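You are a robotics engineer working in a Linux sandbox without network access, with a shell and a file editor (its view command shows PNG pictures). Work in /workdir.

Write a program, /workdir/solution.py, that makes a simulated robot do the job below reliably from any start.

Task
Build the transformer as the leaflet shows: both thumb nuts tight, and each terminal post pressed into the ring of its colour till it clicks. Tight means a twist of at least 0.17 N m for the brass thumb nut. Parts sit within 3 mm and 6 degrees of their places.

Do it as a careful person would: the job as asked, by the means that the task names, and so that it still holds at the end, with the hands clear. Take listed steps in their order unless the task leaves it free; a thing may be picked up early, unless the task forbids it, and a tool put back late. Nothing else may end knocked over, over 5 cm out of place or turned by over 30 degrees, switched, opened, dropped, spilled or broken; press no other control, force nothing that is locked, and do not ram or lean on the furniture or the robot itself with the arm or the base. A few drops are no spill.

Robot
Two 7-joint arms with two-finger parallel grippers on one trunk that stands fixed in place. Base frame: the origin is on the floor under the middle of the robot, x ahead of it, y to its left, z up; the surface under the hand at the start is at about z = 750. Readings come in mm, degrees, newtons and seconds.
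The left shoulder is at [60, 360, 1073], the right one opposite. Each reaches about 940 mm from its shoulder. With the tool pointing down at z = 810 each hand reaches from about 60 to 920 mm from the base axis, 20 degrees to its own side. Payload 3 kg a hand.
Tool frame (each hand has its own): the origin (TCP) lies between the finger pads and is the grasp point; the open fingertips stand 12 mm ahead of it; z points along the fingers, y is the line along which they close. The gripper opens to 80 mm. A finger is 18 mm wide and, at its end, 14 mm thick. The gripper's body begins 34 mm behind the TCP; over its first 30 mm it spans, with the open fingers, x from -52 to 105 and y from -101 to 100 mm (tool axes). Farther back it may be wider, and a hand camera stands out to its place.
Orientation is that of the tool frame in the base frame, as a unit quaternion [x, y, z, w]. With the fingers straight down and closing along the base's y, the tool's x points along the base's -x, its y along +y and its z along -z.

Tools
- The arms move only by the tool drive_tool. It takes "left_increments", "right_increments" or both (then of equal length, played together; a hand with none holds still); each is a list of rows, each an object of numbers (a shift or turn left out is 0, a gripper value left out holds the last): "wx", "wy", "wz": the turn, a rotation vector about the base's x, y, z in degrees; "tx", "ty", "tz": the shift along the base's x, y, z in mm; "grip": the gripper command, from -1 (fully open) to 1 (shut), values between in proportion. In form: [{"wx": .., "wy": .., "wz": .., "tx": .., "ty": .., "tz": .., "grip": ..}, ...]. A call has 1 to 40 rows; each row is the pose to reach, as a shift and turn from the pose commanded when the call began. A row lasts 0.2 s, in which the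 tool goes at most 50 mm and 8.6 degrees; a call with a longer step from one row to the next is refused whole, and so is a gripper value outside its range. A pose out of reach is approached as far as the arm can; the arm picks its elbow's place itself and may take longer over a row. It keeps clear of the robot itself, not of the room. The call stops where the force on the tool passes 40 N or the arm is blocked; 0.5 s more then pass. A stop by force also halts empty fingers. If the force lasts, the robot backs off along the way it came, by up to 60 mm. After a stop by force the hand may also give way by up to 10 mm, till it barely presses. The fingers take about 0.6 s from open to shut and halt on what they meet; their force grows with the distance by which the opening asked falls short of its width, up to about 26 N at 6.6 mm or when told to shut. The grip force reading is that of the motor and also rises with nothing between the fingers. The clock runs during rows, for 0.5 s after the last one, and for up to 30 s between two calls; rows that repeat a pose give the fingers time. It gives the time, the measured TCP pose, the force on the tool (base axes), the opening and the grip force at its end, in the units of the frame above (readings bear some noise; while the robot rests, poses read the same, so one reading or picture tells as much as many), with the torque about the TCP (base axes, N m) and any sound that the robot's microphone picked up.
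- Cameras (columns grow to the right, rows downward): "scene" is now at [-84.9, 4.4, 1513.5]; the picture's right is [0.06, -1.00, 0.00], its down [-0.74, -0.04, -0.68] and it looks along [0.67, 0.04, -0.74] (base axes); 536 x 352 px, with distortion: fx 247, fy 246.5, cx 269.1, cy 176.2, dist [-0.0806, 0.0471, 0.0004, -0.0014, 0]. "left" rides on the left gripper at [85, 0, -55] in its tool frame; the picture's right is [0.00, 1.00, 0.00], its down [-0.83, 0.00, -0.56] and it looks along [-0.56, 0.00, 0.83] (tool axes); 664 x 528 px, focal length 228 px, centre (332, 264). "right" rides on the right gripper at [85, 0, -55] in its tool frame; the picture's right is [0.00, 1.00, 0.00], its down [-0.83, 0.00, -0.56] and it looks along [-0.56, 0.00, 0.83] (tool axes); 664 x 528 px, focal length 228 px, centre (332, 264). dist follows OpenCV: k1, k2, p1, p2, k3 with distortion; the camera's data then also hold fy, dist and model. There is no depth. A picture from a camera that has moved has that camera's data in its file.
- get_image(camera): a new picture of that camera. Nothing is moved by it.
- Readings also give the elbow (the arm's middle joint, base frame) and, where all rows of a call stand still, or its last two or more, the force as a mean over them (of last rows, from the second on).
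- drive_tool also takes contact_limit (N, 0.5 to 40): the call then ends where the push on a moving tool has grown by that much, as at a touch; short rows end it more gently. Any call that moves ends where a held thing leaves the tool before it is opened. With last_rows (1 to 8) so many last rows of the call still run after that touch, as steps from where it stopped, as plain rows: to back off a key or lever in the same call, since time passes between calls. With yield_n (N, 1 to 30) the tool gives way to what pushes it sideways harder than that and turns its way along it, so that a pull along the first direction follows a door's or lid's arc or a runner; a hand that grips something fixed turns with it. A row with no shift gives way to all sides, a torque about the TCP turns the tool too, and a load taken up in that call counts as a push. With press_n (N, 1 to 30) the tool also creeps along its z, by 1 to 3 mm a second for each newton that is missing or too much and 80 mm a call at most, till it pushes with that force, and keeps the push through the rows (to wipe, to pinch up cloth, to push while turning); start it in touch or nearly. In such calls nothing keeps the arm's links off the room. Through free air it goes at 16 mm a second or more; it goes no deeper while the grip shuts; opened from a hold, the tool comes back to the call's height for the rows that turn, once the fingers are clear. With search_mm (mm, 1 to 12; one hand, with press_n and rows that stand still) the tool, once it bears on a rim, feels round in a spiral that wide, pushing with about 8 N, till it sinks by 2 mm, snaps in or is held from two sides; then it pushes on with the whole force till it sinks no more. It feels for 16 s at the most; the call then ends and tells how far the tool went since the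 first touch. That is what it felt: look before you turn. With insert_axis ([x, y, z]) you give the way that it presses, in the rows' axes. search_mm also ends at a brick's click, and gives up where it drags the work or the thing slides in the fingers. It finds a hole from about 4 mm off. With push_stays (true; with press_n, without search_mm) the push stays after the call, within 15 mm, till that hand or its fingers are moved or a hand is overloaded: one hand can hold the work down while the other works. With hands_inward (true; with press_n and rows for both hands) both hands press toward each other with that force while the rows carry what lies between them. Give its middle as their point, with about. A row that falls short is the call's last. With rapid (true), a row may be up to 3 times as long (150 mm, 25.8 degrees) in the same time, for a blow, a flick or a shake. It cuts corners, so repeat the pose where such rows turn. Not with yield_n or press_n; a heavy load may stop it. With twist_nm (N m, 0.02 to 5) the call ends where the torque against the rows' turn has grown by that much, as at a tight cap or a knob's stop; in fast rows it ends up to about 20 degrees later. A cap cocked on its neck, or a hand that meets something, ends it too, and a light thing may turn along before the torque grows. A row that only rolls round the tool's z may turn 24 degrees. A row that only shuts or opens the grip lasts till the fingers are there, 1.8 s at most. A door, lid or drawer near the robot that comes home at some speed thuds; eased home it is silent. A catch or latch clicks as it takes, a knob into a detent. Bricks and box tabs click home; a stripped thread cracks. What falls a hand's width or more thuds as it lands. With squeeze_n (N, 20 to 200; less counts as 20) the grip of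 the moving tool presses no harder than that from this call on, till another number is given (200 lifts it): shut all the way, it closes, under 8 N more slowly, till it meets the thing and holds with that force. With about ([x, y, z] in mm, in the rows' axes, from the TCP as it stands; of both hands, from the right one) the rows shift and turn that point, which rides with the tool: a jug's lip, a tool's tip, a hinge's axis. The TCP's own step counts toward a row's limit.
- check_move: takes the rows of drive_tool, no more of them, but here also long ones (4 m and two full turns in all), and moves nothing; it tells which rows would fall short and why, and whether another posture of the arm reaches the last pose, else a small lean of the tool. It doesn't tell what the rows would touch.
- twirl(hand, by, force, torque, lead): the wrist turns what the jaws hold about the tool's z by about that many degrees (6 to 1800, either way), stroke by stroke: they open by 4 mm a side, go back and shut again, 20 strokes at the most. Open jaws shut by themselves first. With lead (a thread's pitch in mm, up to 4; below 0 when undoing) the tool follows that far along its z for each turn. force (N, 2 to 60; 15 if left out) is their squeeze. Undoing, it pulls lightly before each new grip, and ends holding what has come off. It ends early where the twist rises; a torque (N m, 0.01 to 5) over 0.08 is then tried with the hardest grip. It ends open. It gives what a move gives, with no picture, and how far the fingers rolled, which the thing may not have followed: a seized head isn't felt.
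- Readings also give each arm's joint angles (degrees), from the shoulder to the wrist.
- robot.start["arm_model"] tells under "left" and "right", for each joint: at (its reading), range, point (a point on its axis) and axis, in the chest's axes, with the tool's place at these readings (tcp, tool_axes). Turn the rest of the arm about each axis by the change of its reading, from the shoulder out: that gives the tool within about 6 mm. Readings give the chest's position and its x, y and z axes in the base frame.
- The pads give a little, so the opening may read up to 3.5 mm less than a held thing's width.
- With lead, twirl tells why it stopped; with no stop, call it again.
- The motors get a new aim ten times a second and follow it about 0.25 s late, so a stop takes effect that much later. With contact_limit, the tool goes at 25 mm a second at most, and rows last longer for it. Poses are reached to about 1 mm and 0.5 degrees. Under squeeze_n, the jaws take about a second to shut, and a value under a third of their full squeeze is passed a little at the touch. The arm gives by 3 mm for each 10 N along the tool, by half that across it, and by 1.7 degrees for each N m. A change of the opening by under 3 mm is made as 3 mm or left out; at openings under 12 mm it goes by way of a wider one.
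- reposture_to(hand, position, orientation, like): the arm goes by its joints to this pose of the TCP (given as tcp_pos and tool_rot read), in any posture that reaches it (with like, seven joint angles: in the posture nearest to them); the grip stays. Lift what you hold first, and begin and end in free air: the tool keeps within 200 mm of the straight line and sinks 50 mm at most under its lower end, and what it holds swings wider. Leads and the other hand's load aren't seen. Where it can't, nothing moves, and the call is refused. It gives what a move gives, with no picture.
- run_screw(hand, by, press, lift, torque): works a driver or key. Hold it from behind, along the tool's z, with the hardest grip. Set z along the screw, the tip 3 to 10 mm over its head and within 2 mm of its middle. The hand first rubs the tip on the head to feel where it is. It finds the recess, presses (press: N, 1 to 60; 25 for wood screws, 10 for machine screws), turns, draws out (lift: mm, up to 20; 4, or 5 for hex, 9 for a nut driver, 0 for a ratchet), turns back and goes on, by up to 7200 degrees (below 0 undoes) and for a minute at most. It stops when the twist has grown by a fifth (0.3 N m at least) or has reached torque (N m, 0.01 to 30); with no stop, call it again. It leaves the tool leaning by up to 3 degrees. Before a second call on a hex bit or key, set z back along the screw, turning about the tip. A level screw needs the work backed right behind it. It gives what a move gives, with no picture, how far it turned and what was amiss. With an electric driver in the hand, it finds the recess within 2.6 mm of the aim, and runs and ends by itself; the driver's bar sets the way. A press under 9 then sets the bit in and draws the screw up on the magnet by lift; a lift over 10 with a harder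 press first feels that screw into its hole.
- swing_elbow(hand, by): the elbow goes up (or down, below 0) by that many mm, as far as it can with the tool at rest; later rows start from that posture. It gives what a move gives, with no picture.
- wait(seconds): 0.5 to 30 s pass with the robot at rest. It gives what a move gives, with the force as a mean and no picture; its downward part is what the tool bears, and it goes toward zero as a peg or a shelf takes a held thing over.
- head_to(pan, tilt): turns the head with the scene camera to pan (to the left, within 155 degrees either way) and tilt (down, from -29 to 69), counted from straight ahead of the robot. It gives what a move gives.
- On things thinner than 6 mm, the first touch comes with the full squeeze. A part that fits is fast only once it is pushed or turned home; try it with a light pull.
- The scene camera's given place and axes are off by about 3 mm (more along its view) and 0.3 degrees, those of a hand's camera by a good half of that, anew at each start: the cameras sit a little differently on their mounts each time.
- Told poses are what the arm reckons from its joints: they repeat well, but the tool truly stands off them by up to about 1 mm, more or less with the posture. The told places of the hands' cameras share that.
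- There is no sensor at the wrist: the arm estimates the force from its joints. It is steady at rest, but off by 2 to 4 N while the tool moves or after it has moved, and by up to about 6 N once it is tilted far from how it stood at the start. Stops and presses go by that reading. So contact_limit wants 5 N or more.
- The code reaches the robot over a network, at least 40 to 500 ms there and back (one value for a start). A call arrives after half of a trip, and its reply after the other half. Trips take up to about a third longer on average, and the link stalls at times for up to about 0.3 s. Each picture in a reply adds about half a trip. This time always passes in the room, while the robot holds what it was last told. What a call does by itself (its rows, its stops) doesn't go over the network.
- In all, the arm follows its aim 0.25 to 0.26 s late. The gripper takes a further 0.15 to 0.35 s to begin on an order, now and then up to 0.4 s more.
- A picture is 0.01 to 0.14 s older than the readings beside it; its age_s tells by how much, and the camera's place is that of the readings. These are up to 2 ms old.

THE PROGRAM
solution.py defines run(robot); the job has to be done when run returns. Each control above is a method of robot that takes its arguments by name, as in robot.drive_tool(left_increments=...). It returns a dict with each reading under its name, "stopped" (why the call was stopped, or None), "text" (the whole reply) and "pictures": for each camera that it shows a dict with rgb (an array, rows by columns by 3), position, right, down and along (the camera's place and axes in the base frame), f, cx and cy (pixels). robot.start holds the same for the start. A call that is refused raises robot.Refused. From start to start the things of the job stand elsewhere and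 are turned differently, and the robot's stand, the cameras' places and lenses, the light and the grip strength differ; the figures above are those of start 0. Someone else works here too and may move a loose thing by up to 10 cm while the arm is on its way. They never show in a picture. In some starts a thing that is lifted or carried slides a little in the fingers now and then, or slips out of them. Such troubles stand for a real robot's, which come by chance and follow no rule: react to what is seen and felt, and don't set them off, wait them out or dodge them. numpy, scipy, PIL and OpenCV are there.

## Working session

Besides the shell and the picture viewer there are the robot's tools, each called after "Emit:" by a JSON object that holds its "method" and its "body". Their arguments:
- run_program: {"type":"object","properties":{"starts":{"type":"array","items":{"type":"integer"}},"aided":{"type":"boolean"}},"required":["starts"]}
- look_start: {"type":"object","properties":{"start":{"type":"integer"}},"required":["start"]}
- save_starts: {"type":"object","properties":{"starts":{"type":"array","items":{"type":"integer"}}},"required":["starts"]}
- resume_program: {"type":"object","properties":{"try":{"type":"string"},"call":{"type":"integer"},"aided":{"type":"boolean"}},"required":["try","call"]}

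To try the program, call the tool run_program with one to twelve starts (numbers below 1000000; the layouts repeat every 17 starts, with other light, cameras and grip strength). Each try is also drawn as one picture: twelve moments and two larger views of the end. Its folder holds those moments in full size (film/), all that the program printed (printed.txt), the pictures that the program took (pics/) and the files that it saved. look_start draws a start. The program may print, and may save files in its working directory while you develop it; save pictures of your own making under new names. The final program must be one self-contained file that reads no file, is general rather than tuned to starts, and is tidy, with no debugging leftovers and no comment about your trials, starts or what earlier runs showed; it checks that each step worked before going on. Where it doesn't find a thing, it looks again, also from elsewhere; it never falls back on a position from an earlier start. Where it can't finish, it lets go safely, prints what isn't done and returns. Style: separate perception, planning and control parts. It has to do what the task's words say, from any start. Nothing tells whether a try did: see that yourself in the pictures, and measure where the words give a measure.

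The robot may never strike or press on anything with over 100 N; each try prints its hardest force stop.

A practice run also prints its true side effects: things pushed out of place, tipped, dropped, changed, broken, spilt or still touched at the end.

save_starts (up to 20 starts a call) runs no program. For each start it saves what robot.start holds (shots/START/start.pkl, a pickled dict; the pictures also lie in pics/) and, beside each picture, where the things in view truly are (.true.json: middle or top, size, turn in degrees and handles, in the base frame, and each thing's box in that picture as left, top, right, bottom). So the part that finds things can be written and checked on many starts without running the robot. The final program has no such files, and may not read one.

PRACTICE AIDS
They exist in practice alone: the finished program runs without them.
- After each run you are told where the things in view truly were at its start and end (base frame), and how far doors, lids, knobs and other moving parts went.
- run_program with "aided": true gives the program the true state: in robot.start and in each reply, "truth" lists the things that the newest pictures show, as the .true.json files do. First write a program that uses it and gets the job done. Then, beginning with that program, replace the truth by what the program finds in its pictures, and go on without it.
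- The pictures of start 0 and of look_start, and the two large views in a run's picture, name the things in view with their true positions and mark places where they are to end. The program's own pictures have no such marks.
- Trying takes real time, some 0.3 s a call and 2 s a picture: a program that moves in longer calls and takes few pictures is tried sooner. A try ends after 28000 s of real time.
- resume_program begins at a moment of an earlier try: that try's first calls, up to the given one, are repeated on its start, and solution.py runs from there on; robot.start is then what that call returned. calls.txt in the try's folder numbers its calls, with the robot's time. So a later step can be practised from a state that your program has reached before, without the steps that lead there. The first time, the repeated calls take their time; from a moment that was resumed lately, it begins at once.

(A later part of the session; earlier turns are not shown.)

```bash
cd /workdir && cat src/h_plan*
```

```text
# ----------------------------------------------------------------------------
# Planning: the leaflet's steps, and how to get each part to its seat
# ----------------------------------------------------------------------------

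PAD_HEIGHTS = {COPPER_COIL: 21.0, TAPED_COIL: 15.0, YOKE: 10.5, SLEEVE: 11.5, NUT: 11.5}
POST_LEAN, POST_DEPTH = 50.0, 5.0
BALANCED = 20.0


class Grip:
    """A way to take a thing as it lies. The hand's yaw is counted from the thing's own, and
    along is how far off its middle it is taken. A skew or roll of the hand is one that the
    thing follows as the jaws shut. Gap is the room on either side of it in the open jaws. Tool
    and laying are the tool's poses over the thing's base, to take it and to set it down."""

    def __init__(self, kind, rest, yaw, lean=0.0, skew=0.0, roll=0.0, along=0.0, gap=7.0):
        corners = apply(rest.pose, kind.shape.corners)
        jaws = direction(yaw + 90)
        across = corners @ jaws
        self.yaw, self.lean, self.skew, self.roll, self.along, self.gap = yaw, lean, skew, roll, along, gap
        self.width = float(np.ptp(across))
        square, rotation = hand_down(yaw, lean), hand_down(yaw + skew, lean, roll)
        self.opening = min(2 * gap + np.ptp(corners @ rotation[:, 1]), FULL_OPENING)
        lowest = 1.5 + abs(rotation[2]) @ (9, (self.opening / 2 + 14), FINGERTIP - PAD_MIDDLE)
        height = max(lowest, PAD_HEIGHTS.get(kind, 0) * rest.upright)
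        pads = jaws * (across.max() + across.min()) / 2 + (along, 0, height)
        self.tool = pose(pads - PAD_MIDDLE * rotation[:, 2], rotation)
        self.laying = pose(pads - PAD_MIDDLE * square[:, 2], square)
        self.hold = inverse(self.laying) @ rest.pose
        self.bite = rest.top - height + abs(rotation[2]) @ (9, -self.width / 2, FINGERTIP - PAD_MIDDLE)
        self.cost = (abs(lean) * (0.5 if lean > 0 else 0.25) + 0.6 * abs(skew) + 2 * abs(roll) + 0.7 * (7 - gap) ** 2
                     + 0.5 * min(abs(along), BALANCED))


@functools.lru_cache(None)
def fitting_grips(kind, rest):
    """The grips from which a thing can go straight to its seat."""
    if kind in POSTS.values():
        return [] if rest.level else [Grip(kind, rest, 180, -POST_LEAN)]
    if not rest.upright:
        return []
    yaws = range(0, 360, {1: 15, 90: 90}.get(rest.period, 180))
    return [Grip(kind, rest, yaw, along=along, gap=gap) for yaw in yaws for gap in (7, 4, 2)
            for along in ((0, -10, 10) if kind in (YOKE, BOARD) else (0,))]


@functools.lru_cache(None)
def moving_grips(kind, rest):
    """All grips by which a thing can be lifted or dragged."""
    if kind in (YOKE, BOARD):
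        yaws, skews, alongs = (0, 180), (0, -10, 10), (0, -BALANCED, BALANCED, -60, 60, -78, 78)
    else:
        yaws, skews, alongs = (range(0, 360, 15), (0,), (0,)) if rest.period == 1 else (range(0, 360, 90), (0, -15, 15, -28, 28), (0,))
    ways = itertools.product(yaws, (0, -15, 15, -30, 28, -42, -50), skews, (0, -6, 6, -12, 12), alongs, (7, 3))
    grips = [grip for grip in (Grip(kind, rest, *way) for way in ways) if grip.bite > 4]
    if kind in POSTS.values() and not rest.level:
        grips = [grip for grip in grips if grip.yaw % 180 == 0 or grip.skew == grip.lean == grip.roll == 0]
        for grip in grips:
            grip.cost += 25 * (grip.yaw % 180 != 0)
    return grips


def misturned(kind, frame):
    """By how many degrees a thing would have to be tipped before a fitting grip can take it."""
    tilt = angle_between(frame[:3, 2], UP)
    return abs(tilt - 90) if kind in POSTS.values() else tilt if kind is NUT else min(tilt, 180 - tilt)


@functools.lru_cache(None)
def tipping_grips(kind, rest):
    """The grips that take a thing with the hand leant one way, to set it down with the hand
    leant the other way, so that it comes to lie on its next side."""
    grips = []
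    for yaw, leans in itertools.product(range(0, 360, 15 if rest.period == 1 else 90), ((-50, 28), (28, -50))):
        grip = Grip(kind, rest, yaw, leans[0])
        tool = pose(rotation=hand_down(yaw, leans[1]))
        corners = apply(tool @ grip.hold, kind.shape.corners)
        if grip.bite > 4 and misturned(kind, tool @ grip.hold) < misturned(kind, rest.pose) - 60:
            lowest = min(corners[:, 2].min(), apply(tool, hand_solids(round(grip.opening))[3])[..., 2].min() - 2.5)
            grip.laying = shifted(tool, -np.r_[corners.mean(axis=0)[:2], lowest])
            grips.append(grip)
    return grips


class Seat:
    """Where a part belongs, in the axes of the core (for a post: of the board), and the
    height at which it meets the limb, rod or hole that guides it there."""

    def __init__(self, kind, x, height, entry):
        self.kind, self.x, self.height, self.entry = kind, x, height, entry
        self.on_limb, self.on_board = entry == LIMB_TOP, kind in POSTS.values()
        self.part = self.side = None
        self.firm = self.snug = self.tight = False

    def __str__(self):
        if self.on_board or not self.x:
            return f"the {self.kind.name}"
        return f"the {'left' if self.x < 0 else 'right'} {self.kind.name} at {self.height:.0f} mm"

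    @property
    def filled(self):
        return self.part is not None and self.part.seat is not None

    def lowest(self, hold):
        """How far down the hand takes the part before it lets go."""
        if self.on_board:
            return self.entry - POST_DEPTH
        return max(self.height, LIMB_TOP + 3.5 - PALM - hold[2, 3]) if self.on_limb else self.height

    def tool(self, support, hold, yaw, height):
        return support @ flat(self.x, 0, height, yaw) @ inverse(hold)

    def yaws(self, hold):
        """The turns of the part at which the hand may put it on."""
        if self.on_limb:
            return [yaw for yaw in range(0, 360, 90) if self.tool(np.eye(4), hold, yaw, 0)[0, 0] * self.x > 0.9 * LIMB_X]
        return {YOKE: (0, 180), BOARD: (0,)}.get(self.kind, range(0, 360, 15))


def leaflet_seats():
    """Steps 2 to 9 of the leaflet, in their order."""
    seats, height = [], 28.0
    for kind, xs, entry in ([(kind, (-LIMB_X, LIMB_X), LIMB_TOP) for kind in (SPACER, COPPER_COIL, SPACER, TAPED_COIL)]
                            + [(YOKE, (0,), ROD_TOP), (SLEEVE, (-ROD_X, ROD_X), ROD_TOP),
                               (BOARD, (0,), ROD_TOP), (NUT, (-ROD_X, ROD_X), ROD_TOP)]):
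        seats += [Seat(kind, x, height, entry) for x in xs]
        height = LIMB_TOP if kind is TAPED_COIL else height + kind.height
    return seats


class Plan:
    """One arm takes a thing by a grip, and then does one of three things: puts it on its
    seat, sets it down at `spot`, or drags it through the poses `trail`."""

    def __init__(self, cost, side, thing, grip, spot=None, trail=None):
        self.cost, self.side, self.thing, self.grip = cost, side, thing, grip
        self.spot, self.trail = spot, trail


def cheapest(plans):
    return min((plan for plan in plans if plan and plan.cost < np.inf), key=lambda plan: plan.cost, default=None)


class Planner:
    """Plans for one thing and one seat, with all else standing where it is."""

    def __init__(self, world, thing, seat, ignored=()):
        self.world, self.thing, self.seat = world, thing, seat
        self.points = world.obstacles([thing, *ignored])
        self.seatings = {}

    def picks(self, thing, grips, limit=np.inf):
        """The plans to pick a thing up that work, best first."""
        base, plans = thing.base, []
        points = np.vstack([near(self.points, base[:3, 3], 400), surfaces([thing])])
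        for grip in sorted(grips, key=lambda grip: grip.cost):
            if len(plans) >= limit and grip.cost > sorted(plan.cost for plan in plans)[limit - 1]:
                break
            for side in (1, -1):
                cost = pose_cost(side, base @ grip.tool, grip.opening, points)
                if cost < np.inf and Posture(side, raised(base @ grip.tool, 80)).stretch < 716:
                    plans.append(Plan(cost + grip.cost + self.world.wariness(side, base @ grip.tool), side, thing, grip))
        return sorted(plans, key=lambda plan: plan.cost)

    def seating(self, side, hold, width):
        """The cost of the best way for this arm to seat the part so held, and its turn."""
        seat, support = self.seat, self.world.support(self.seat)
        points = near(self.points, support[:3, 3], 400)

        def cost(yaw):
            tool = seat.tool(support, hold, yaw, seat.lowest(hold))
            if Posture(side, raised(tool, 90)).stretch > 716:
                return np.inf
            ease = abs(Posture(side, tool).roll + 20) / 6 if seat.kind in (SLEEVE, NUT) else 0
            return pose_cost(side, tool, width + 7, points[:0] if seat.on_limb else points) + ease + self.world.wariness(side, tool)

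        return min(((cost(yaw), yaw) for yaw in seat.yaws(hold)), default=(np.inf, None))

    def direct(self, thing):
        plans = self.picks(thing, fitting_grips(thing.kind, thing.rest))
        for plan in plans:
            key = plan.side, plan.grip.yaw * (thing.rest.period > 1), plan.grip.along
            if key not in self.seatings:
                self.seatings[key] = self.seating(plan.side, plan.grip.hold, plan.grip.width)
            plan.cost += self.seatings[key][0]
        return cheapest(plans)

    def spots(self, side, grip, avoid=()):
        """(cost, base) of free spots where this arm can set the thing down, roomiest first."""
        thing, bench = self.thing, self.world.bench
        grid = level_grid(np.arange(390.0, 640, 25), np.arange(-425.0, 426, 25), TABLE).reshape(-1, 3)
        standing = np.vstack([self.points[::3]] + list(avoid))
        room = np.minimum(KDTree(standing[:, :2]).query(grid[:, :2])[0], [bench.room_at(point) for point in grid])
        room -= thing.kind.shape.radius * (0.6 if thing.kind in (YOKE, BOARD) else 1)
        costs = (0.5 * np.maximum(75 - room, 0) + 0.02 * norm(grid - thing.middle, axis=1)
                 + 0.04 * norm(grid - self.world.core.middle, axis=1))
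        taken = []
        for index in np.argsort(costs):
            if room[index] < 15 or any(norm(grid[index] - other) < 55 for other in taken):
                continue
            taken.append(grid[index])
            points = near(standing, grid[index], 400), near(self.points, grid[index], 400)
            for yaw in range(0, 360, 15):
                base = flat(*grid[index], yaw)
                if gap_to(thing.kind.shape, base @ thing.rest.pose, points[0]) > 12:
                    cost = pose_cost(side, base @ grip.laying, grip.opening, points[1])
                    if cost < np.inf:
                        yield costs[index] + cost, base
            yield None

    def free_spot(self, side, grip):
        """The nearest good spot to put the thing out of the hand; else where it was taken from."""
        spots = filter(None, itertools.islice(self.spots(side, grip), 120))
        return min(spots, key=lambda spot: spot[0], default=(0, self.thing.base))[1]

    def onward(self, thing):
        """The best next pick of a thing: the one for its seat, or one that tips it over."""
        if misturned(thing.kind, thing.rest.pose) < 45:
            return self.direct(thing)
        return cheapest(self.picks(thing, tipping_grips(thing.kind, thing.rest), 1))

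    def transfer(self, grips, rate, avoid=()):
        """Set the thing down at a free spot. rate(thing) gives the cost of what is then left to do."""
        thing = self.thing
        for pick in self.picks(thing, grips, 3)[:3]:
            best, tried = None, 0
            for spot in self.spots(pick.side, pick.grip, avoid):
                if spot is None:
                    tried += 1
                    if tried >= 25 or tried >= 3 and best:
                        break
                elif not best or pick.cost + spot[0] + 40 < best.cost:
                    cost = pick.cost + spot[0] + 40 + rate(thing.at(spot[1]))
                    best = cheapest([best, Plan(cost, pick.side, thing, pick.grip, spot=spot[1])])
            if best:
                return best
        return None

    def lifting_grips(self, off_middle=BALANCED):
        return [grip for grip in moving_grips(self.thing.kind, self.thing.rest) if abs(grip.along) <= off_middle]

    def trails(self, thing, bearings):
        """The plans that slide a long thing by one of its ends, in a line at one of these
        bearings from its length, as far as each can go."""
        grips = moving_grips(thing.kind, thing.rest)
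        points = near(self.points, thing.middle, 600)
        least_gap = min(5.0, gap_to(thing.kind.shape, thing.frame, points) - 0.5)
        for end in (1, -1):
            picks = self.picks(thing, [grip for grip in grips if grip.along * end > BALANCED], 4)
            for pick in {pick.side: pick for pick in picks[::-1]}.values():
                grip = pick.grip
                start = thing.base @ flat(grip.along, 0, 0, 0)
                for bearing, swing in itertools.product(bearings, (0, -15, 15, -35, 35)):
                    trail = []
                    for length in range(0, 241, 15):
                        moved = start @ flat(*end * length * direction(bearing), swing * min(length / 75, 1))
                        tool = moved @ flat(-grip.along, 0, 0, 0) @ grip.tool
                        base = moved @ flat(0, 0, 0, grip.skew) @ flat(-grip.along, 0, 0, 0)
                        if (gap_to(thing.kind.shape, base @ thing.rest.pose, points) < least_gap
                                or pose_cost(pick.side, tool, grip.opening, points) == np.inf):
                            break
                        trail.append((tool, base))
                    yield Plan(pick.cost + 0.1 * abs(wrap(bearing, 180)) + 0.2 * abs(swing) + 60, pick.side, thing, grip, trail=trail)

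    def drag(self, thing):
        """Slide a long thing till its middle can be got at."""
        balanced = [grip for grip in moving_grips(thing.kind, thing.rest)
                    if abs(grip.along) <= BALANCED and grip.gap > 5 and grip.cost < 24 and not grip.skew]
        best = None
        for plan in sorted(self.trails(thing, range(-60, 61, 15)), key=lambda plan: plan.cost):
            for count in range(len(plan.trail), 2, -3):
                if best and plan.cost + count > best.cost:
                    continue
                after = cheapest(self.picks(thing.at(plan.trail[count - 1][1]), balanced, 1))
                if not after:
                    break
                best = cheapest([best, Plan(plan.cost + count + after.cost, plan.side, thing, plan.grip, trail=plan.trail[:count])])
        return best

    def shove(self):
        """Push a long thing by one end, so that it can then be dragged by the other."""
        thing, openings = self.thing, []
        grips = [grip for grip in moving_grips(thing.kind, thing.rest) if grip.gap > 5 and not grip.skew]
        for plan in self.trails(thing, range(120, 241, 20)):
            if len(plan.trail) > 1:
                other_end = [grip for grip in grips if grip.along * np.sign(plan.grip.along) < -70]
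                after = cheapest(self.picks(thing.at(plan.trail[-1][1]), other_end, 1))
                if after:
                    openings.append((plan.cost + after.cost, plan))
        plans = (plan for _, plan in sorted(openings, key=lambda opening: opening[0])[:5])
        return next((plan for plan in plans if self.drag(thing.at(plan.trail[-1][1]))), None)

    def best(self):
        def onward_cost(moved):
            return getattr(self.onward(moved), "cost", np.inf)

        thing, plan = self.thing, None
        if misturned(thing.kind, thing.rest.pose) >= 45:
            plan = self.transfer(tipping_grips(thing.kind, thing.rest), lambda moved: 0)
        elif not thing.perched:
            plan = self.direct(thing)
        if not plan or plan.spot is None and plan.cost > 45:
            plan = cheapest([plan, self.transfer(self.lifting_grips(), onward_cost)])
        if not plan and thing.kind in (YOKE, BOARD):
            plan = self.drag(thing) or self.shove()
        if not plan and thing.kind is BOARD:
            plan = self.transfer(self.lifting_grips(60), onward_cost)
        return plan


def next_move(world, things, seat):
    """The plan that brings one of these things nearer to the seat. Where small parts lie
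    in the way of all, it is the plan that sets one of those aside."""
    plan = cheapest(Planner(world, thing, seat).direct(thing) for thing in things if not thing.perched)
    if not plan or plan.cost > 45:
        plan = cheapest(Planner(world, thing, seat).best() for thing in things)
    for thing in () if plan else things:
        small = [other for other in world.loose() if other is not thing and other.kind not in (YOKE, BOARD, RACK)]
        wish = Planner(world, thing, seat, small).best()
        if not wish:
            continue
        trail = wish.trail or [(thing.base @ wish.grip.tool, thing.base)]
        swept = [apply(tool, hand_solids(round(wish.grip.opening))[3].reshape(-1, 3)) for tool, _ in trail]
        swept += [surfaces([thing.at(base)]) for _, base in trail]
        for other in small:
            points = surfaces([other])
            if any(pose_cost(wish.side, tool, wish.grip.opening, points) == np.inf
                   or gap_to(thing.kind.shape, base @ thing.rest.pose, points) < 5 for tool, base in trail):
                planner = Planner(world, other, seat)
                plan = plan or planner.transfer(planner.lifting_grips(), lambda moved: 0, swept)
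    return plan
```

```bash
cd /workdir && cat src/m_arm* src/n_hand*
```

```text
# ----------------------------------------------------------------------------
# Control: one arm
# ----------------------------------------------------------------------------

ROW_KEYS = ("tx", "ty", "tz", "wx", "wy", "wz")
TOUCH = 14.0


class Trouble(Exception):
    """A step did not work; the message says what was seen or felt."""


class Lost(Trouble):
    """A thing is not where it was."""

    def __init__(self, thing):
        super().__init__(f"the {thing.kind.name} is not where it was")
        self.thing = thing


def between(start, end, share):
    swing = to_rotvec(end[:3, :3] @ start[:3, :3].T)
    return pose(start[:3, 3] + share * (end[:3, 3] - start[:3, 3]), from_rotvec(share * swing) @ start[:3, :3])


def subdivide(start, waypoints, step, swing):
    poses = []
    for end in waypoints:
        length, angle = distance(start, end)
        count = max(1, int(np.ceil(max(length / step, angle / swing) - 1e-6)))
        poses += [between(start, end, (k + 1) / count) for k in range(count)]
        start = end
    return poses


class Arm:
    """Moves one arm to poses of the base frame and keeps its newest readings."""

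    def __init__(self, robot, name):
        self.robot, self.name = robot, name
        self.side = 1 if name == "left" else -1
        self.mount, self.wood, self.clicked = CAMERA_MOUNT, None, False
        self._read(robot.start)
        self.aim = self.tool

    def _read(self, reply):
        def reading(key):
            return reply[f"{self.name}_{key}"]
        self.reply = reply
        self.tool = pose(reading("tcp_pos"), Rotation.from_quat(reading("tool_rot")).as_matrix())
        self.elbow = np.array(reading("elbow"), float)
        self.opening = float(reading("opening"))
        self.clicked |= bool(re.search("heard:.*(snap|click)", reply.get("text", "")))

    def _rows(self, poses, opening=None):
        rows = []
        for target in poses:
            change = np.r_[target[:3, 3] - self.aim[:3, 3], to_rotvec(target[:3, :3] @ self.aim[:3, :3].T)]
            rows.append(dict(zip(ROW_KEYS, map(float, change))))
            if opening is not None:
                rows[-1]["grip"] = float(np.clip(1 - 2 * opening / FULL_OPENING, -1, 1))
        return {f"{self.name}_increments": rows}

    def drive(self, poses, opening=None, **options):
        """One call with these poses as its rows. Returns why it was stopped, or None."""
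        self._read(self.robot.drive_tool(**self._rows(poses, opening), **options))
        stopped = self.reply["stopped"]
        if stopped and "row's line" in stopped:
            self.aim = min(subdivide(self.aim, poses, 0.1, 0.5), key=lambda p: sum(distance(p, self.tool)))
        else:
            self.aim = self.tool if stopped or "press_n" in options else poses[-1]
        return stopped

    def move(self, *waypoints, opening=None, step=40.0, swing=8.0, **options):
        """Go through the waypoints in straight lines. Returns why it was stopped, or None."""
        poses = subdivide(self.aim, waypoints, step, swing)
        while poses:
            count = sum(1 for _ in itertools.takewhile(lambda p: distance(p, self.aim)[1] < 170, poses[:40]))
            stopped = self.drive(poses[:count], opening, **options)
            if stopped:
                return stopped
            poses = poses[count:]
        return None

    def go_through(self, *waypoints, **options):
        """As move, where nothing is expected in the way."""
        stopped = self.move(*waypoints, **options)
        if stopped:
            raise Trouble(f"the {self.name} arm was stopped: {stopped}")
        length, angle = distance(self.tool, self.aim)
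        if length > 10 or angle > 4:
            raise Trouble(f"the {self.name} arm fell short by {length:.0f} mm and {angle:.0f} degrees")

    def feel_to(self, target, step=5.0):
        """Go slowly toward a pose. Returns False if it met something twice on the way."""
        return any(not self.move(target, step=step, contact_limit=TOUCH) for _ in range(2))

    def settle(self, target, tolerance):
        """Come down on a pose and make up for what the sticking joints leave undone.
        Returns the offset of the aim that holds the tool there."""
        offset = error = np.zeros(3)
        for attempt in range(4):
            offset = offset - 0.7 * error
            if attempt:
                self.go_through(shifted(raised(target, 6), offset))
            if not self.feel_to(shifted(target, offset)):
                raise Trouble(f"the {self.name} hand met something {self.tool[2, 3] - target[2, 3]:.0f} mm early")
            error = self.tool[:3, 3] - target[:3, 3]
            if norm(error * (1, 1, 0.35)) < tolerance:
                break
            if norm(error) > 10:
                raise Trouble(f"the {self.name} hand stays {norm(error):.0f} mm off its aim")
        return offset

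    def press(self, force, rows=2, **options):
        """Creep straight down till the tool bears with this force."""
        self.drive([self.aim] * rows, press_n=force, insert_axis=[0, 0, -1], **options)

    def take_bearings(self):
        """In free air the tool stands where it is commanded; a push leaves the aim off from that."""
        if distance(self.aim, self.tool)[0] > 1.5:
            self.aim = pose(self.tool[:3, 3], self.aim[:3, :3])

    def twirl(self, degrees, **options):
        """Returns how far the fingers rolled, and why they stopped early or else None."""
        self._read(self.robot.twirl(hand=self.name, by=float(degrees), **options))
        self.aim = self.tool
        return float(re.search(r"fingers rolled: (-?[\d.]+)", self.reply["text"]).group(1)), self.reply["stopped"]

    def keep_elbow_up(self):
        if Posture(self.side, self.tool).swivel(self.elbow) > 35:
            self._read(self.robot.swing_elbow(hand=self.name, by=200))
            self.aim = self.tool

    def set_opening(self, opening):
        self.drive([self.aim], opening)

    def look(self):
        picture = self.robot.get_image(camera=self.name)["pictures"][self.name]
        return View(picture, self.opening, self.mount, self.wood)

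    def calibrate(self):
        view = self.look()
        self.mount, self.wood = calibrate_camera(view)[0], view.wood


# ----------------------------------------------------------------------------
# Control: what a hand does with the parts
# ----------------------------------------------------------------------------

LOOK_HEIGHT, OVERVIEW_HEIGHT = 55.0, 960.0
THREAD_PITCH, FREE_TURNS, NUT_OPENING = 1.0, 5.2, 39.0
TIGHT = 0.17


class Hand(Arm):
    """An arm at work on the bench; it keeps the world up to date with what it sees."""

    def __init__(self, robot, name, world):
        super().__init__(robot, name)
        self.world = world
        self.held = self.hold = self.grip = None
        self.home = pose((470, self.side * 520, 1070), hand_down(180))

    def go(self, target, opening=None):
        """Go up, across and down to a pose, clear of all that is known."""
        load = self.held and (self.held.kind.shape, self.hold)
        way = route(self.side, self.aim, target, max(self.opening, opening or 0), self.world.obstacles([self.held]), load)
        if not way:
            raise Trouble(f"the {self.name} arm has no clear way")
        rise, descent = subdivide(self.aim, way[:1], 20, 8), subdivide(way[-1], [target], 20, 8)
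        if opening is not None and way[0][2, 3] > self.aim[2, 3] + 1:
            self.go_through(*rise)
            rise = []
        self.go_through(*rise, *way[1:], *descent, opening=opening, step=45)
        self.keep_elbow_up()

    def park(self):
        if distance(self.aim, self.home)[0] > 5:
            self.go(self.home)
            self.take_bearings()

    @property
    def dropped(self):
        return self.held is not None and self.opening < 2.5

    def look_over(self, point):
        """A view of a point from above and from the robot's side."""
        x, y = np.clip(point[:2] - (40, 0), (400, -600), (760, 500))
        self.go(pose((x, y, OVERVIEW_HEIGHT), hand_down(180)), FULL_OPENING)
        return self.look()

    def sight_core(self):
        """Take a view, and fit the core to it."""
        view = self.look()
        if self.held:
            self.check_hold(view)
        if not self.world.follow_core(view, [(self.held.kind.shape, view.tool @ self.hold)] if self.held else []):
            raise Lost(self.world.core)
        return view

    def take(self, thing, grip):
        """Grip a thing. Returns False, without touching it, if it lies elsewhere by now."""
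        planned, rest, self.grip = thing.base @ grip.tool, thing.rest, grip
        self.go(raised(planned, LOOK_HEIGHT), grip.opening)
        view = self.look()
        if not (self.world.follow(thing, view, 30 + thing.kind.shape.radius) or self.world.follow(thing, view, 220)):
            raise Lost(thing)
        target = thing.base @ grip.tool
        if thing.rest is not rest or max(distance(target, planned)) > 6:
            return False
        self.go_through(raised(target, 30), step=20)
        self.settle(target, 0.8)
        error = (inverse(target) @ self.tool)[:3, 3] * (1, 0, 1)
        self.set_opening(0)
        if not (grip.width - 4.5 < self.opening < grip.width + 2 or thing.perched and self.opening > 5):
            raise Trouble(f"the jaws read {self.opening:.0f} mm on the {thing.kind.name}")
        self.held, self.hold = thing, shifted(grip.hold, -error)
        return True

    def check_hold(self, view):
        hold, quality = hold_seen(self.held.kind, self.hold, view)
        if quality < 0.4:
            raise Trouble(f"the {self.held.kind.name} does not show in the jaws as it was taken")
        self.hold = hold

    def let_go(self, opening):
        """Open the jaws and rise to where the camera sees what they held."""
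        self.held = None
        self.set_opening(opening)
        self.go_through(raised(self.aim, LOOK_HEIGHT), step=15)

    def set_down(self, base):
        """Lower the held thing till it lies on the bench at this base, and let it go."""
        thing, tool = self.held, raised(base @ self.grip.laying, 0.5)
        self.go(raised(tool, 30))
        self.feel_to(tool)
        thing.frame = base @ thing.rest.pose
        self.let_go(self.grip.opening)
        if not self.world.follow(thing, self.look(), 60 + thing.kind.shape.radius):
            raise Lost(thing)

    def drag(self, trail):
        thing = self.held
        stopped = self.move(*(tool for tool, _ in trail), step=10, swing=4)
        thing.frame = min(trail, key=lambda stop: distance(stop[0], self.tool)[0])[1] @ thing.rest.pose
        self.let_go(self.grip.opening)
        if stopped:
            raise Trouble(f"the {thing.kind.name} would not slide: {stopped}")

    def back_out(self):
        """After trouble: ease off, and rise clear of the work with what is still held."""
        self.move(self.tool)
        if self.dropped:
            self.held.frame = self.held = None
        if self.grip and not self.held:
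            self.set_opening(max(self.opening, self.grip.opening))
        self.move(raised(self.aim, np.clip(TABLE + 230 - self.tool[2, 3], 0, LOOK_HEIGHT)), step=10)
        self.take_bearings()

    def height_over(self, seat):
        """How high the held part is, counted as the seat's height is."""
        return (inverse(self.world.support(seat)) @ self.tool @ self.hold)[2, 3]

    def bring_over(self, seat, yaw):
        """Hold the part just over what guides it. Returns the tool pose for any height of it."""
        def tool(height):
            return seat.tool(self.world.support(seat), self.hold, yaw, height)

        lookout = tool(seat.entry + (65 if seat.on_board else 25))
        self.go(lookout @ pose((0, 55 * np.sign(-lookout[0, 1]) * (seat.kind is BOARD), 0)))
        self.sight_core()
        self.go_through(tool(seat.entry + 16), step=15)
        offset = self.settle(tool(seat.entry + 4), 0.45)
        return lambda height: shifted(tool(height), offset)

    def leave_on(self, seat, yaw):
        self.world.build_in(self.held, seat, yaw)
        seat.side, seat.firm, seat.snug, seat.tight = self.side, seat.kind is NUT, False, False
        self.held = None

    def slip_on(self, seat, yaw):
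        """Slide the held part down its limb or rods, and let it go."""
        tool = self.bring_over(seat, yaw)
        self.feel_to(tool(seat.entry - 11), step=1.5)
        if self.height_over(seat) > seat.entry - 6:
            self.press(8, search_mm=4)
            if self.height_over(seat) > seat.entry - 6:
                raise Trouble(f"the {seat.kind.name} does not go on")
        for _ in range(2):
            above = self.height_over(seat) - seat.lowest(self.hold)
            if above > 2.5:
                self.feel_to(raised(self.aim, -above))
        above = self.height_over(seat) - seat.height
        self.leave_on(seat, yaw)
        self.let_go(self.grip.width + 9)
        if seat.on_limb:
            above = self.world.height_seen(seat, self.look())
        seat.firm = above is not None and above < 2.5

    def plug_in(self, seat, yaw):
        """Stand the held post in its socket, and let it go."""
        tool = self.bring_over(seat, yaw)
        self.clicked = False
        self.feel_to(tool(seat.lowest(self.hold)), step=1.5)
        if self.height_over(seat) > seat.entry - 2.5:
            self.press(8, search_mm=3)
            if self.height_over(seat) > seat.entry - 2.5:
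                raise Trouble(f"the {seat.kind.name} does not find its socket")
        self.leave_on(seat, yaw)
        self.let_go(self.grip.width + 7)

    def press_home(self, seat):
        """Press a part down with the fingertips, astride of the limb or rod that it is on."""
        top, travel = seat.height + seat.kind.height + FINGERTIP, seat.entry - seat.height

        def tool(yaw, above):
            return self.world.support(seat) @ pose((seat.x, 0, top + above), hand_down(yaw))

        yaws = [180 * (seat.x < 0)] if seat.on_limb else [0, 180]
        yaw = min(yaws, key=lambda yaw: Posture(self.side, tool(yaw, 0)).strain)
        self.go(tool(yaw, travel + 35), 26 if seat.on_limb else 9 if seat.kind is SLEEVE else 0)
        self.sight_core()
        offset = self.settle(tool(yaw, travel + 5), 0.8)
        self.feel_to(shifted(tool(yaw, -5), offset), step=2)
        if self.tool[2, 3] < tool(yaw, -3.5)[2, 3]:
            raise Lost(seat.part)
        self.press(26 if seat.on_board else 10, rows=10)
        if seat.on_board and not self.clicked:
            self.press(30, rows=10)
        above = self.tool[2, 3] - tool(yaw, 0)[2, 3]
        self.move(raised(self.aim, travel + 45), step=15)
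        self.take_bearings()
        if seat.on_limb:
            above = self.world.height_seen(seat, self.look())
            if above is None:
                raise Lost(seat.part)
        seat.firm = above < 2.5 and (self.clicked or not seat.on_board)
        if not seat.firm:
            raise Trouble(f"the {seat.kind.name} does not go home; it stands {above:.0f} mm high")

    def screw_on(self, seat, yaw):
        """Set the held nut on its rod and run it down till it nearly bears."""
        tool = self.bring_over(seat, yaw)
        self.feel_to(tool(seat.entry - 5), step=1.5)
        if self.height_over(seat) > seat.entry - 0.5:
            self.press(8, search_mm=3)
        self.leave_on(seat, yaw)
        self.run_down(seat, 360 * FREE_TURNS, 0.15)
        self.let_go(NUT_OPENING)

    def run_down(self, seat, degrees, torque):
        """Turn a nut with a light grip, so far or till its twist reaches the torque."""
        while degrees > 30:
            rolled, stopped = self.twirl(min(degrees, 1800), force=15, torque=torque, lead=THREAD_PITCH)
            if stopped and "nothing" in stopped:
                raise Lost(seat.part)
            degrees = 0 if stopped else degrees - max(rolled, 90)

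    def resists(self, seat, torque):
        """Whether the nut between the open jaws bears this twist."""
        self.move(self.aim @ flat(0, 0, 0, -15))
        self.set_opening(0)
        if self.opening < 18:
            raise Lost(seat.part)
        stopped = self.move(self.aim @ flat(0, 0, 0, 8), swing=1, twist_nm=torque)
        self.set_opening(NUT_OPENING)
        return "torque" in (stopped or "")

    def tighten(self, seat, hold, yaw, fully):
        """Turn a nut till it just bears, or fully: till the hardest grip slips on it and it
        has stood the test of its twist twice running."""
        def tool():
            return seat.tool(self.world.support(seat), hold, yaw, seat.height + 0.5)

        self.go(raised(tool(), LOOK_HEIGHT), NUT_OPENING)
        self.sight_core()
        self.go_through(raised(tool(), 22), step=15)
        self.settle(tool(), 0.6)
        if fully:
            tests = []
            while tests[-2:] != [True, True]:
                if len(tests) == 12:
                    raise Trouble("the nut does not come tight")
                self.twirl(180, force=60, torque=0.6)
                tests.append(self.resists(seat, TIGHT))
        else:
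            self.run_down(seat, 900, 0.07)
        seat.snug, seat.tight = True, fully
        self.let_go(NUT_OPENING)
```

```bash
cd /workdir && cat src/o_build* src/fz_world*
```

```text
# ----------------------------------------------------------------------------
# The job
# ----------------------------------------------------------------------------

SURVEY_SPOTS = {1: ((500, 380), (760, 380), (740, 110), (500, 110)), -1: ((500, -440), (760, -440), (740, -160), (500, -160))}
SURVEY_SHIFTS, SURVEY_HEIGHT = ((0, 0), (-70, 90), (-40, -70)), 980.0
TRIES_A_STEP = 20


class Builder:
    """Works through the leaflet with one hand at a time."""

    def __init__(self, robot):
        self.world = World()
        self.hands = {1: Hand(robot, "left", self.world), -1: Hand(robot, "right", self.world)}
        self.working, self.troubles = self.hands[1], (Trouble, robot.Refused)
        self.seats, self.post_seats = leaflet_seats(), []
        self.shifts = itertools.cycle(SURVEY_SHIFTS)
        self.core_seen, self.doubt = False, None

    def hand(self, side):
        """The hand of one side, once the other is out of its way."""
        self.working = self.hands[-side]
        self.working.park()
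        self.working = self.hands[side]
        return self.working

    def look_over(self, point):
        return self.hand(1 if point[1] > -30 else -1).look_over(point)

    def get_ready(self):
        for hand in self.hands.values():
            self.working = hand
            hand.go_through(pose((450, hand.side * 400, 1050), hand_down(180)), opening=FULL_OPENING)
            hand.calibrate()
            hand.go_through(hand.home)
        for _ in SURVEY_SHIFTS:
            self.survey()
            if not self.world.missing():
                break

    def survey(self):
        """Look over the whole bench, each time from other spots."""
        views, shift = [], next(self.shifts)
        self.working.park()
        for side, spots in SURVEY_SPOTS.items():
            hand = self.hand(side)
            for spot in spots:
                hand.go_through(pose((*np.add(spot, shift), SURVEY_HEIGHT), hand_down(180)), opening=FULL_OPENING)
                views.append(hand.look())
            hand.go_through(hand.home)
        self.world.survey(views)

    def look_again(self, point):
        """Account for all things after trouble at a point: near it, on other things, then anywhere."""
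        views = []
        for shift in ((0, 0, 0), (70, 110, 0), (70, -110, 0)):
            views.append(self.look_over(point + shift))
            self.world.review(views, point)
            if not self.world.missing():
                return
        self.survey()
        for thing in self.world.missing():
            self.world.find_perched(thing, views, point)

    def locate_core(self):
        core = self.world.core
        if core.frame is None:
            self.survey()
        self.core_seen = core.frame is not None and self.world.find_core(self.look_over(core.middle + (0, next(self.shifts)[1], 0)))
        if not self.core_seen:
            raise Trouble("the core is not to be seen")

    def advance(self, seat):
        """Make one move toward filling a seat."""
        parts = [thing for thing in self.world.loose() if thing.kind is seat.kind]
        plan = next_move(self.world, parts, seat)
        if not plan:
            self.survey()
            raise Trouble(f"there is no way to get at a {seat.kind.name}")
        hand = self.hand(plan.side)
        if not hand.take(plan.thing, plan.grip):
            return
        if plan.trail:
            hand.drag(plan.trail)
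        elif plan.spot is not None:
            hand.set_down(plan.spot)
        else:
            cost, yaw = Planner(self.world, plan.thing, seat).seating(hand.side, hand.hold, plan.grip.width)
            if cost == np.inf:
                raise Trouble(f"the {seat.kind.name} cannot be put on as it is held")
            (hand.plug_in if seat.on_board else hand.screw_on if seat.kind is NUT else hand.slip_on)(seat, yaw)

    def secure(self, seat):
        self.hand(seat.side).press_home(seat)

    def tighten(self, seat, fully):
        grip = fitting_grips(NUT, NUT.rests[0])[0]
        planner = Planner(self.world, seat.part, seat)
        ways = {side: planner.seating(side, grip.hold, NUT_OPENING) for side in self.hands}
        side = min(ways, key=lambda side: ways[side][0] + 15 * (side != self.working.side))
        self.hand(side).tighten(seat, grip.hold, ways[side][1], fully)

    def read_rings(self):
        view = self.look_over(self.world.board.middle + (0, next(self.shifts)[1] / 2, 0))
        if not self.world.follow_core(view):
            raise Lost(self.world.core)
        colours = self.world.ring_colours(view)
        if not colours:
            raise Trouble("the colours of the board's rings are not to be made out")
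        self.post_seats = [Seat(POSTS[colour], x, BOARD_THICKNESS, BOARD_THICKNESS + PIN_LENGTH) for colour, x in zip(colours, SOCKET_X)]

    def steps_left(self):
        """What is still to do, in its order, as (words, action, arguments)."""
        def filling(seats):
            for seat in seats:
                if not seat.filled:
                    yield f"put on {seat}", self.advance, (seat,)
                elif not seat.firm:
                    yield f"press home {seat}", self.secure, (seat,)

        if self.world.bench is None:
            yield "look over the bench", self.get_ready, ()
        if not self.core_seen:
            yield "find the core", self.locate_core, ()
        yield from filling(self.seats)
        first, second = self.seats[-2:]
        if not second.snug:
            yield f"turn down {second}", self.tighten, (second, False)
        for seat in (first, second):
            if not seat.tight:
                yield f"tighten {seat}", self.tighten, (seat, True)
        if not self.post_seats:
            yield "put the posts into their rings", self.read_rings, ()
        yield from filling(self.post_seats)

    def note(self, trouble):
        """Take in what a trouble means; the clearing up comes before the next step."""
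        hand, lost = self.working, getattr(trouble, "thing", None)
        self.doubt = hand.tool[:3, 3] if lost is None else lost.middle
        if lost is self.world.core:
            self.core_seen = False
        elif lost:
            lost.frame = lost.seat = None
            return
        if not hand.dropped:
            self.world.mishaps.append((hand.side, hand.aim))

    def empty_hand(self):
        hand = self.working
        hand.back_out()
        if hand.held:
            hand.set_down(Planner(self.world, hand.held, None).free_spot(hand.side, hand.grip))

    def clear_up(self):
        self.empty_hand()
        if self.world.bench is not None:
            self.look_again(self.doubt)
        self.doubt = None

    def build(self):
        """Do step after step, and clear up after each trouble. Returns the last trouble if it has to give up."""
        tries, trouble = collections.Counter(), None
        while step := next(self.steps_left(), None):
            words, action, arguments = step
            if tries[words] >= TRIES_A_STEP:
                return trouble or f"no progress in trying to {words}"
            tries[words] += 1
            try:
                if self.doubt is None:
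                    action(*arguments)
                else:
                    self.clear_up()
            except self.troubles as caught:
                trouble = caught
                self.note(trouble)
        return None

    def stand_down(self):
        """Put down what is held, and take both hands clear of the work."""
        for _ in range(3):
            try:
                if self.doubt is not None:
                    self.empty_hand()
                return self.working.park()
            except self.troubles as trouble:
                self.note(trouble)
        return None


def run(robot):
    builder = Builder(robot)
    try:
        trouble = builder.build()
    finally:
        builder.stand_down()
    if trouble:
        print(f"Stopped: {trouble}. Not done:", "; ".join(words for words, *_ in builder.steps_left()))
    else:
        print("The transformer is built: both nuts are tight and all five posts have clicked home.")
class World:
    """What is known of the bench and of the things on it."""

    def __init__(self):
        self.things = [Thing(kind) for kind in KIT]
        self.core, self.board = self.of_kind(CORE)[0], self.of_kind(BOARD)[0]
        self.fixtures, self.bench, self.mishaps = [], None, []

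    def of_kind(self, kind):
        return [thing for thing in self.things if thing.kind is kind]

    def missing(self):
        return [thing for thing in self.things if thing.frame is None]

    def known(self, but=None):
        return [thing for thing in self.things + self.fixtures if thing.frame is not None and thing is not but]

    def built(self, but=None):
        return [thing for thing in self.known(but) if thing is self.core or thing.seat is not None]

    def loose(self):
        return [thing for thing in self.things if thing.frame is not None and thing.seat is None and thing is not self.core]

    def obstacles(self, ignored=()):
        points = surfaces(thing for thing in self.known() if thing not in ignored)
        return np.vstack([points, self.bench.points]) if self.bench else points

    def wariness(self, side, tool):
        """A cost for poses like those at which this arm has run into trouble."""
        return sum(25 * np.exp(-norm(np.divide(distance(tool, other), (60, 25))) ** 2)
                   for arm, other in self.mishaps if arm == side)

    def support(self, seat):
        return (self.board if seat.on_board else self.core).frame

    def move_core(self, frame):
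        """Stand the core at a frame, its x to the robot's right, and take along what sits on it."""
        self.core.frame = flat(*frame[:2, 3], TABLE, wrap(heading(frame[:, 0]) + 90, 180) - 90)
        for thing in self.built(but=self.core):
            thing.frame = self.core.frame @ thing.seat

    def build_in(self, thing, seat, yaw):
        thing.frame = self.support(seat) @ flat(seat.x, 0, seat.height, yaw)
        thing.seat, seat.part = inverse(self.core.frame) @ thing.frame, thing

    def survey(self, views):
        """Find all that is missing, and map the rest of the bench."""
        find_things(self.missing(), self.known(), views, SURVEY_AREA, 2.0, 0.45, any_rest=self.bench is not None)
        if self.board in self.loose() and self.board.base[2, 3] > TABLE + 1 and not self.fixtures:
            self.fixtures.append(Thing(BLOCK, raised(self.board.base, -BLOCK_HEIGHT), BLOCK.rests[0]))
        if self.core.frame is not None:
            self.move_core(self.core.frame)
        self.bench = BenchMap(views, self.known())

    def review(self, views, point):
        """Check the loose things round a point, and look there for those that are missing."""
        for thing in self.loose():
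            if norm((thing.middle - point)[:2]) < 100 + thing.kind.shape.radius:
                sight = Sight(views, self.known(thing))
                if sight.showing(thing):
                    seen = sight.check(thing)
                    thing.frame = seen.frame if seen.quality > 0.45 else None
        find_things(self.missing(), self.known(), views, area_round(point, 250), 2.0, 0.55, any_rest=True)

    def find_perched(self, thing, views, point):
        """Look round a point for a missing thing that lies on other things, or leans on them."""
        kind = thing.kind
        sight = Sight(views, [other for other in self.known() if other.kind.colours[0] in kind.colours])
        tops = {2 * round(apply(other.frame, prism.corners)[:, 2].max() / 2) for other in self.known()
                for prism in other.kind.shape.prisms[:2] if norm((other.middle - point)[:2]) < 220}
        sightings = [seen for level in tops | {TABLE + 3} for rest in kind.rests
                     for seen in sight.search(kind, rest, level, area_round(point, 170), 2.0 + kind.shape.radius / 50, 1)]
        seen = max(sightings, key=lambda seen: seen.quality, default=Thing(kind))
        if seen.quality > 0.35:
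            thing.frame, thing.rest, thing.quality = seen.frame, seen.rest, seen.quality

    def follow(self, thing, view, reach):
        """Find a loose thing again within reach of its last place. Returns whether it is there."""
        sight, seen = Sight([view], self.known(thing)), Thing(thing.kind)
        if thing.perched:
            sight = Sight([view])
        else:
            find_things([seen], sight.known, [view], area_round(thing.middle, reach), 1.5, 0.55, any_rest=True)
        seen = max(seen, sight.check(thing), key=lambda seen: seen.quality + 0.05 * (seen.rest is thing.rest))
        if seen.quality <= (0.3 if thing.perched else 0.55):
            return False
        if thing.kind is NUT and seen.rest.level:
            faces = [sight.check(Thing(NUT, seen.base @ rest.pose, rest)) for rest in NUT.rests[:2]]
            seen = faces[int(shows_collar(faces[0].base, view))]
        turned = heading((inverse(thing.base) @ seen.base)[:, 0])
        base = seen.base @ flat(0, 0, 0, wrap(turned, seen.rest.period) - turned)
        thing.frame, thing.rest, thing.quality = base @ seen.rest.pose, seen.rest, seen.quality
        return True

    def follow_core(self, view, hiding=()):
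        """Fit the core anew, by the board once that is on. Returns whether it is still about where it was."""
        thing = self.core if self.board.seat is None else self.board
        others = [(other.kind.shape, other.frame) for other in self.built(but=thing)] + list(hiding)
        fits = [refine(thing.kind.shape, thing.frame @ flat(x, y, 0, 0), [view], (2, 2, 1, 0.01, 0.01, 1), others)
                for x, y in ((0, 0), (3, 3), (3, -3), (-3, 3), (-3, -3))]
        frame, self.core.quality = max(fits, key=lambda fit: fit[1] + 0.05 * (fit is fits[0]))
        if self.core.quality > 0.45:
            self.move_core(frame)
        return self.core.quality > 0.45

    def find_core(self, view):
        """Find the core again, with all that sits on it. Returns whether the view shows it."""
        thing, last = self.core if self.board.seat is None else self.board, self.core.frame
        sightings = Sight([view]).search(thing.kind, thing.rest, thing.frame[2, 3], area_round(thing.middle, 250), 3.0, 4)
        fits = []
        for frame in [last] + [seen.frame for seen in sightings]:
            self.move_core(frame)
            if self.follow_core(view) and self.follow_core(view):
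                fits.append((self.core.quality, self.core.frame))
        self.move_core(max(fits, key=lambda fit: fit[0], default=(0, last))[1])
        return bool(fits)

    def height_seen(self, seat, view):
        """How far above its seat the view shows a part that was put on; None if it is not there."""
        others = [(other.kind.shape, other.frame) for other in self.built(but=seat.part)]
        fits = [refine(seat.kind.shape, raised(seat.part.frame, height), [view], (0.3, 0.3, 2, 0.2, 0.2, 1), others)
                for height in np.arange(0, seat.entry - seat.height + 2, 3)]
        frame, seat.part.quality = max(fits, key=lambda fit: fit[1] + 0.1 * (fit is fits[0]))
        return frame[2, 3] - seat.part.frame[2, 3] if seat.part.quality > 0.55 else None

    def ring_colours(self, view):
        """The colour of each ring on the board, from its left end on."""
        def share(x, colour):
            ring = circle(x, 0, BOARD_THICKNESS, 6) + circle(x, 0, BOARD_THICKNESS, 8)
            pixels = view.project(apply(self.board.frame, ring.points))
            return view.sample(pixels, view.coloured(POSTS[colour].colours)).mean()

        shares = np.array([[share(x, colour) for colour in POST_COLOURS] for x in SOCKET_X])
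        rings, colours = linear_sum_assignment(shares, maximize=True)
        return [POST_COLOURS[index] for index in colours] if np.sort(shares[rings, colours])[1] > 0.5 else None


def hold_seen(kind, hold, view):
    """How a thing lies in the jaws, where it may have sunk or swung from `hold`, and the
    quality (0 to 1) of that sighting."""
    pivot = flat(*view.tool[:3, 3], heading(view.tool[:, 1]) - 90)

    def fitted(start, swing):
        frame, support = refine(kind.shape, start, [view], (0.3, 0.3, 2, 0.2, swing, 0.3), pivot=pivot)
        return frame, float(np.sqrt(max(likeness(kind, frame, view, view.free)[0], 0) * support))

    best = fitted(view.tool @ hold, 0.02)
    for sunk in (3, 6, 9):
        best = max(best, fitted(raised(view.tool @ hold, -sunk), 0.02), key=lambda fit: fit[1] + 0.04 * (fit is best))
    starts = [view.tool @ pose(rotation=turn("y", swing)) @ inverse(view.tool) @ best[0] for swing in (0, -6, 6, -12, 12)]
    swung = max((fitted(start, 4) for start in starts), key=lambda fit: fit[1])
    frame, quality = swung if swung[1] > best[1] + 0.08 else best
    return inverse(view.tool) @ frame, quality
```

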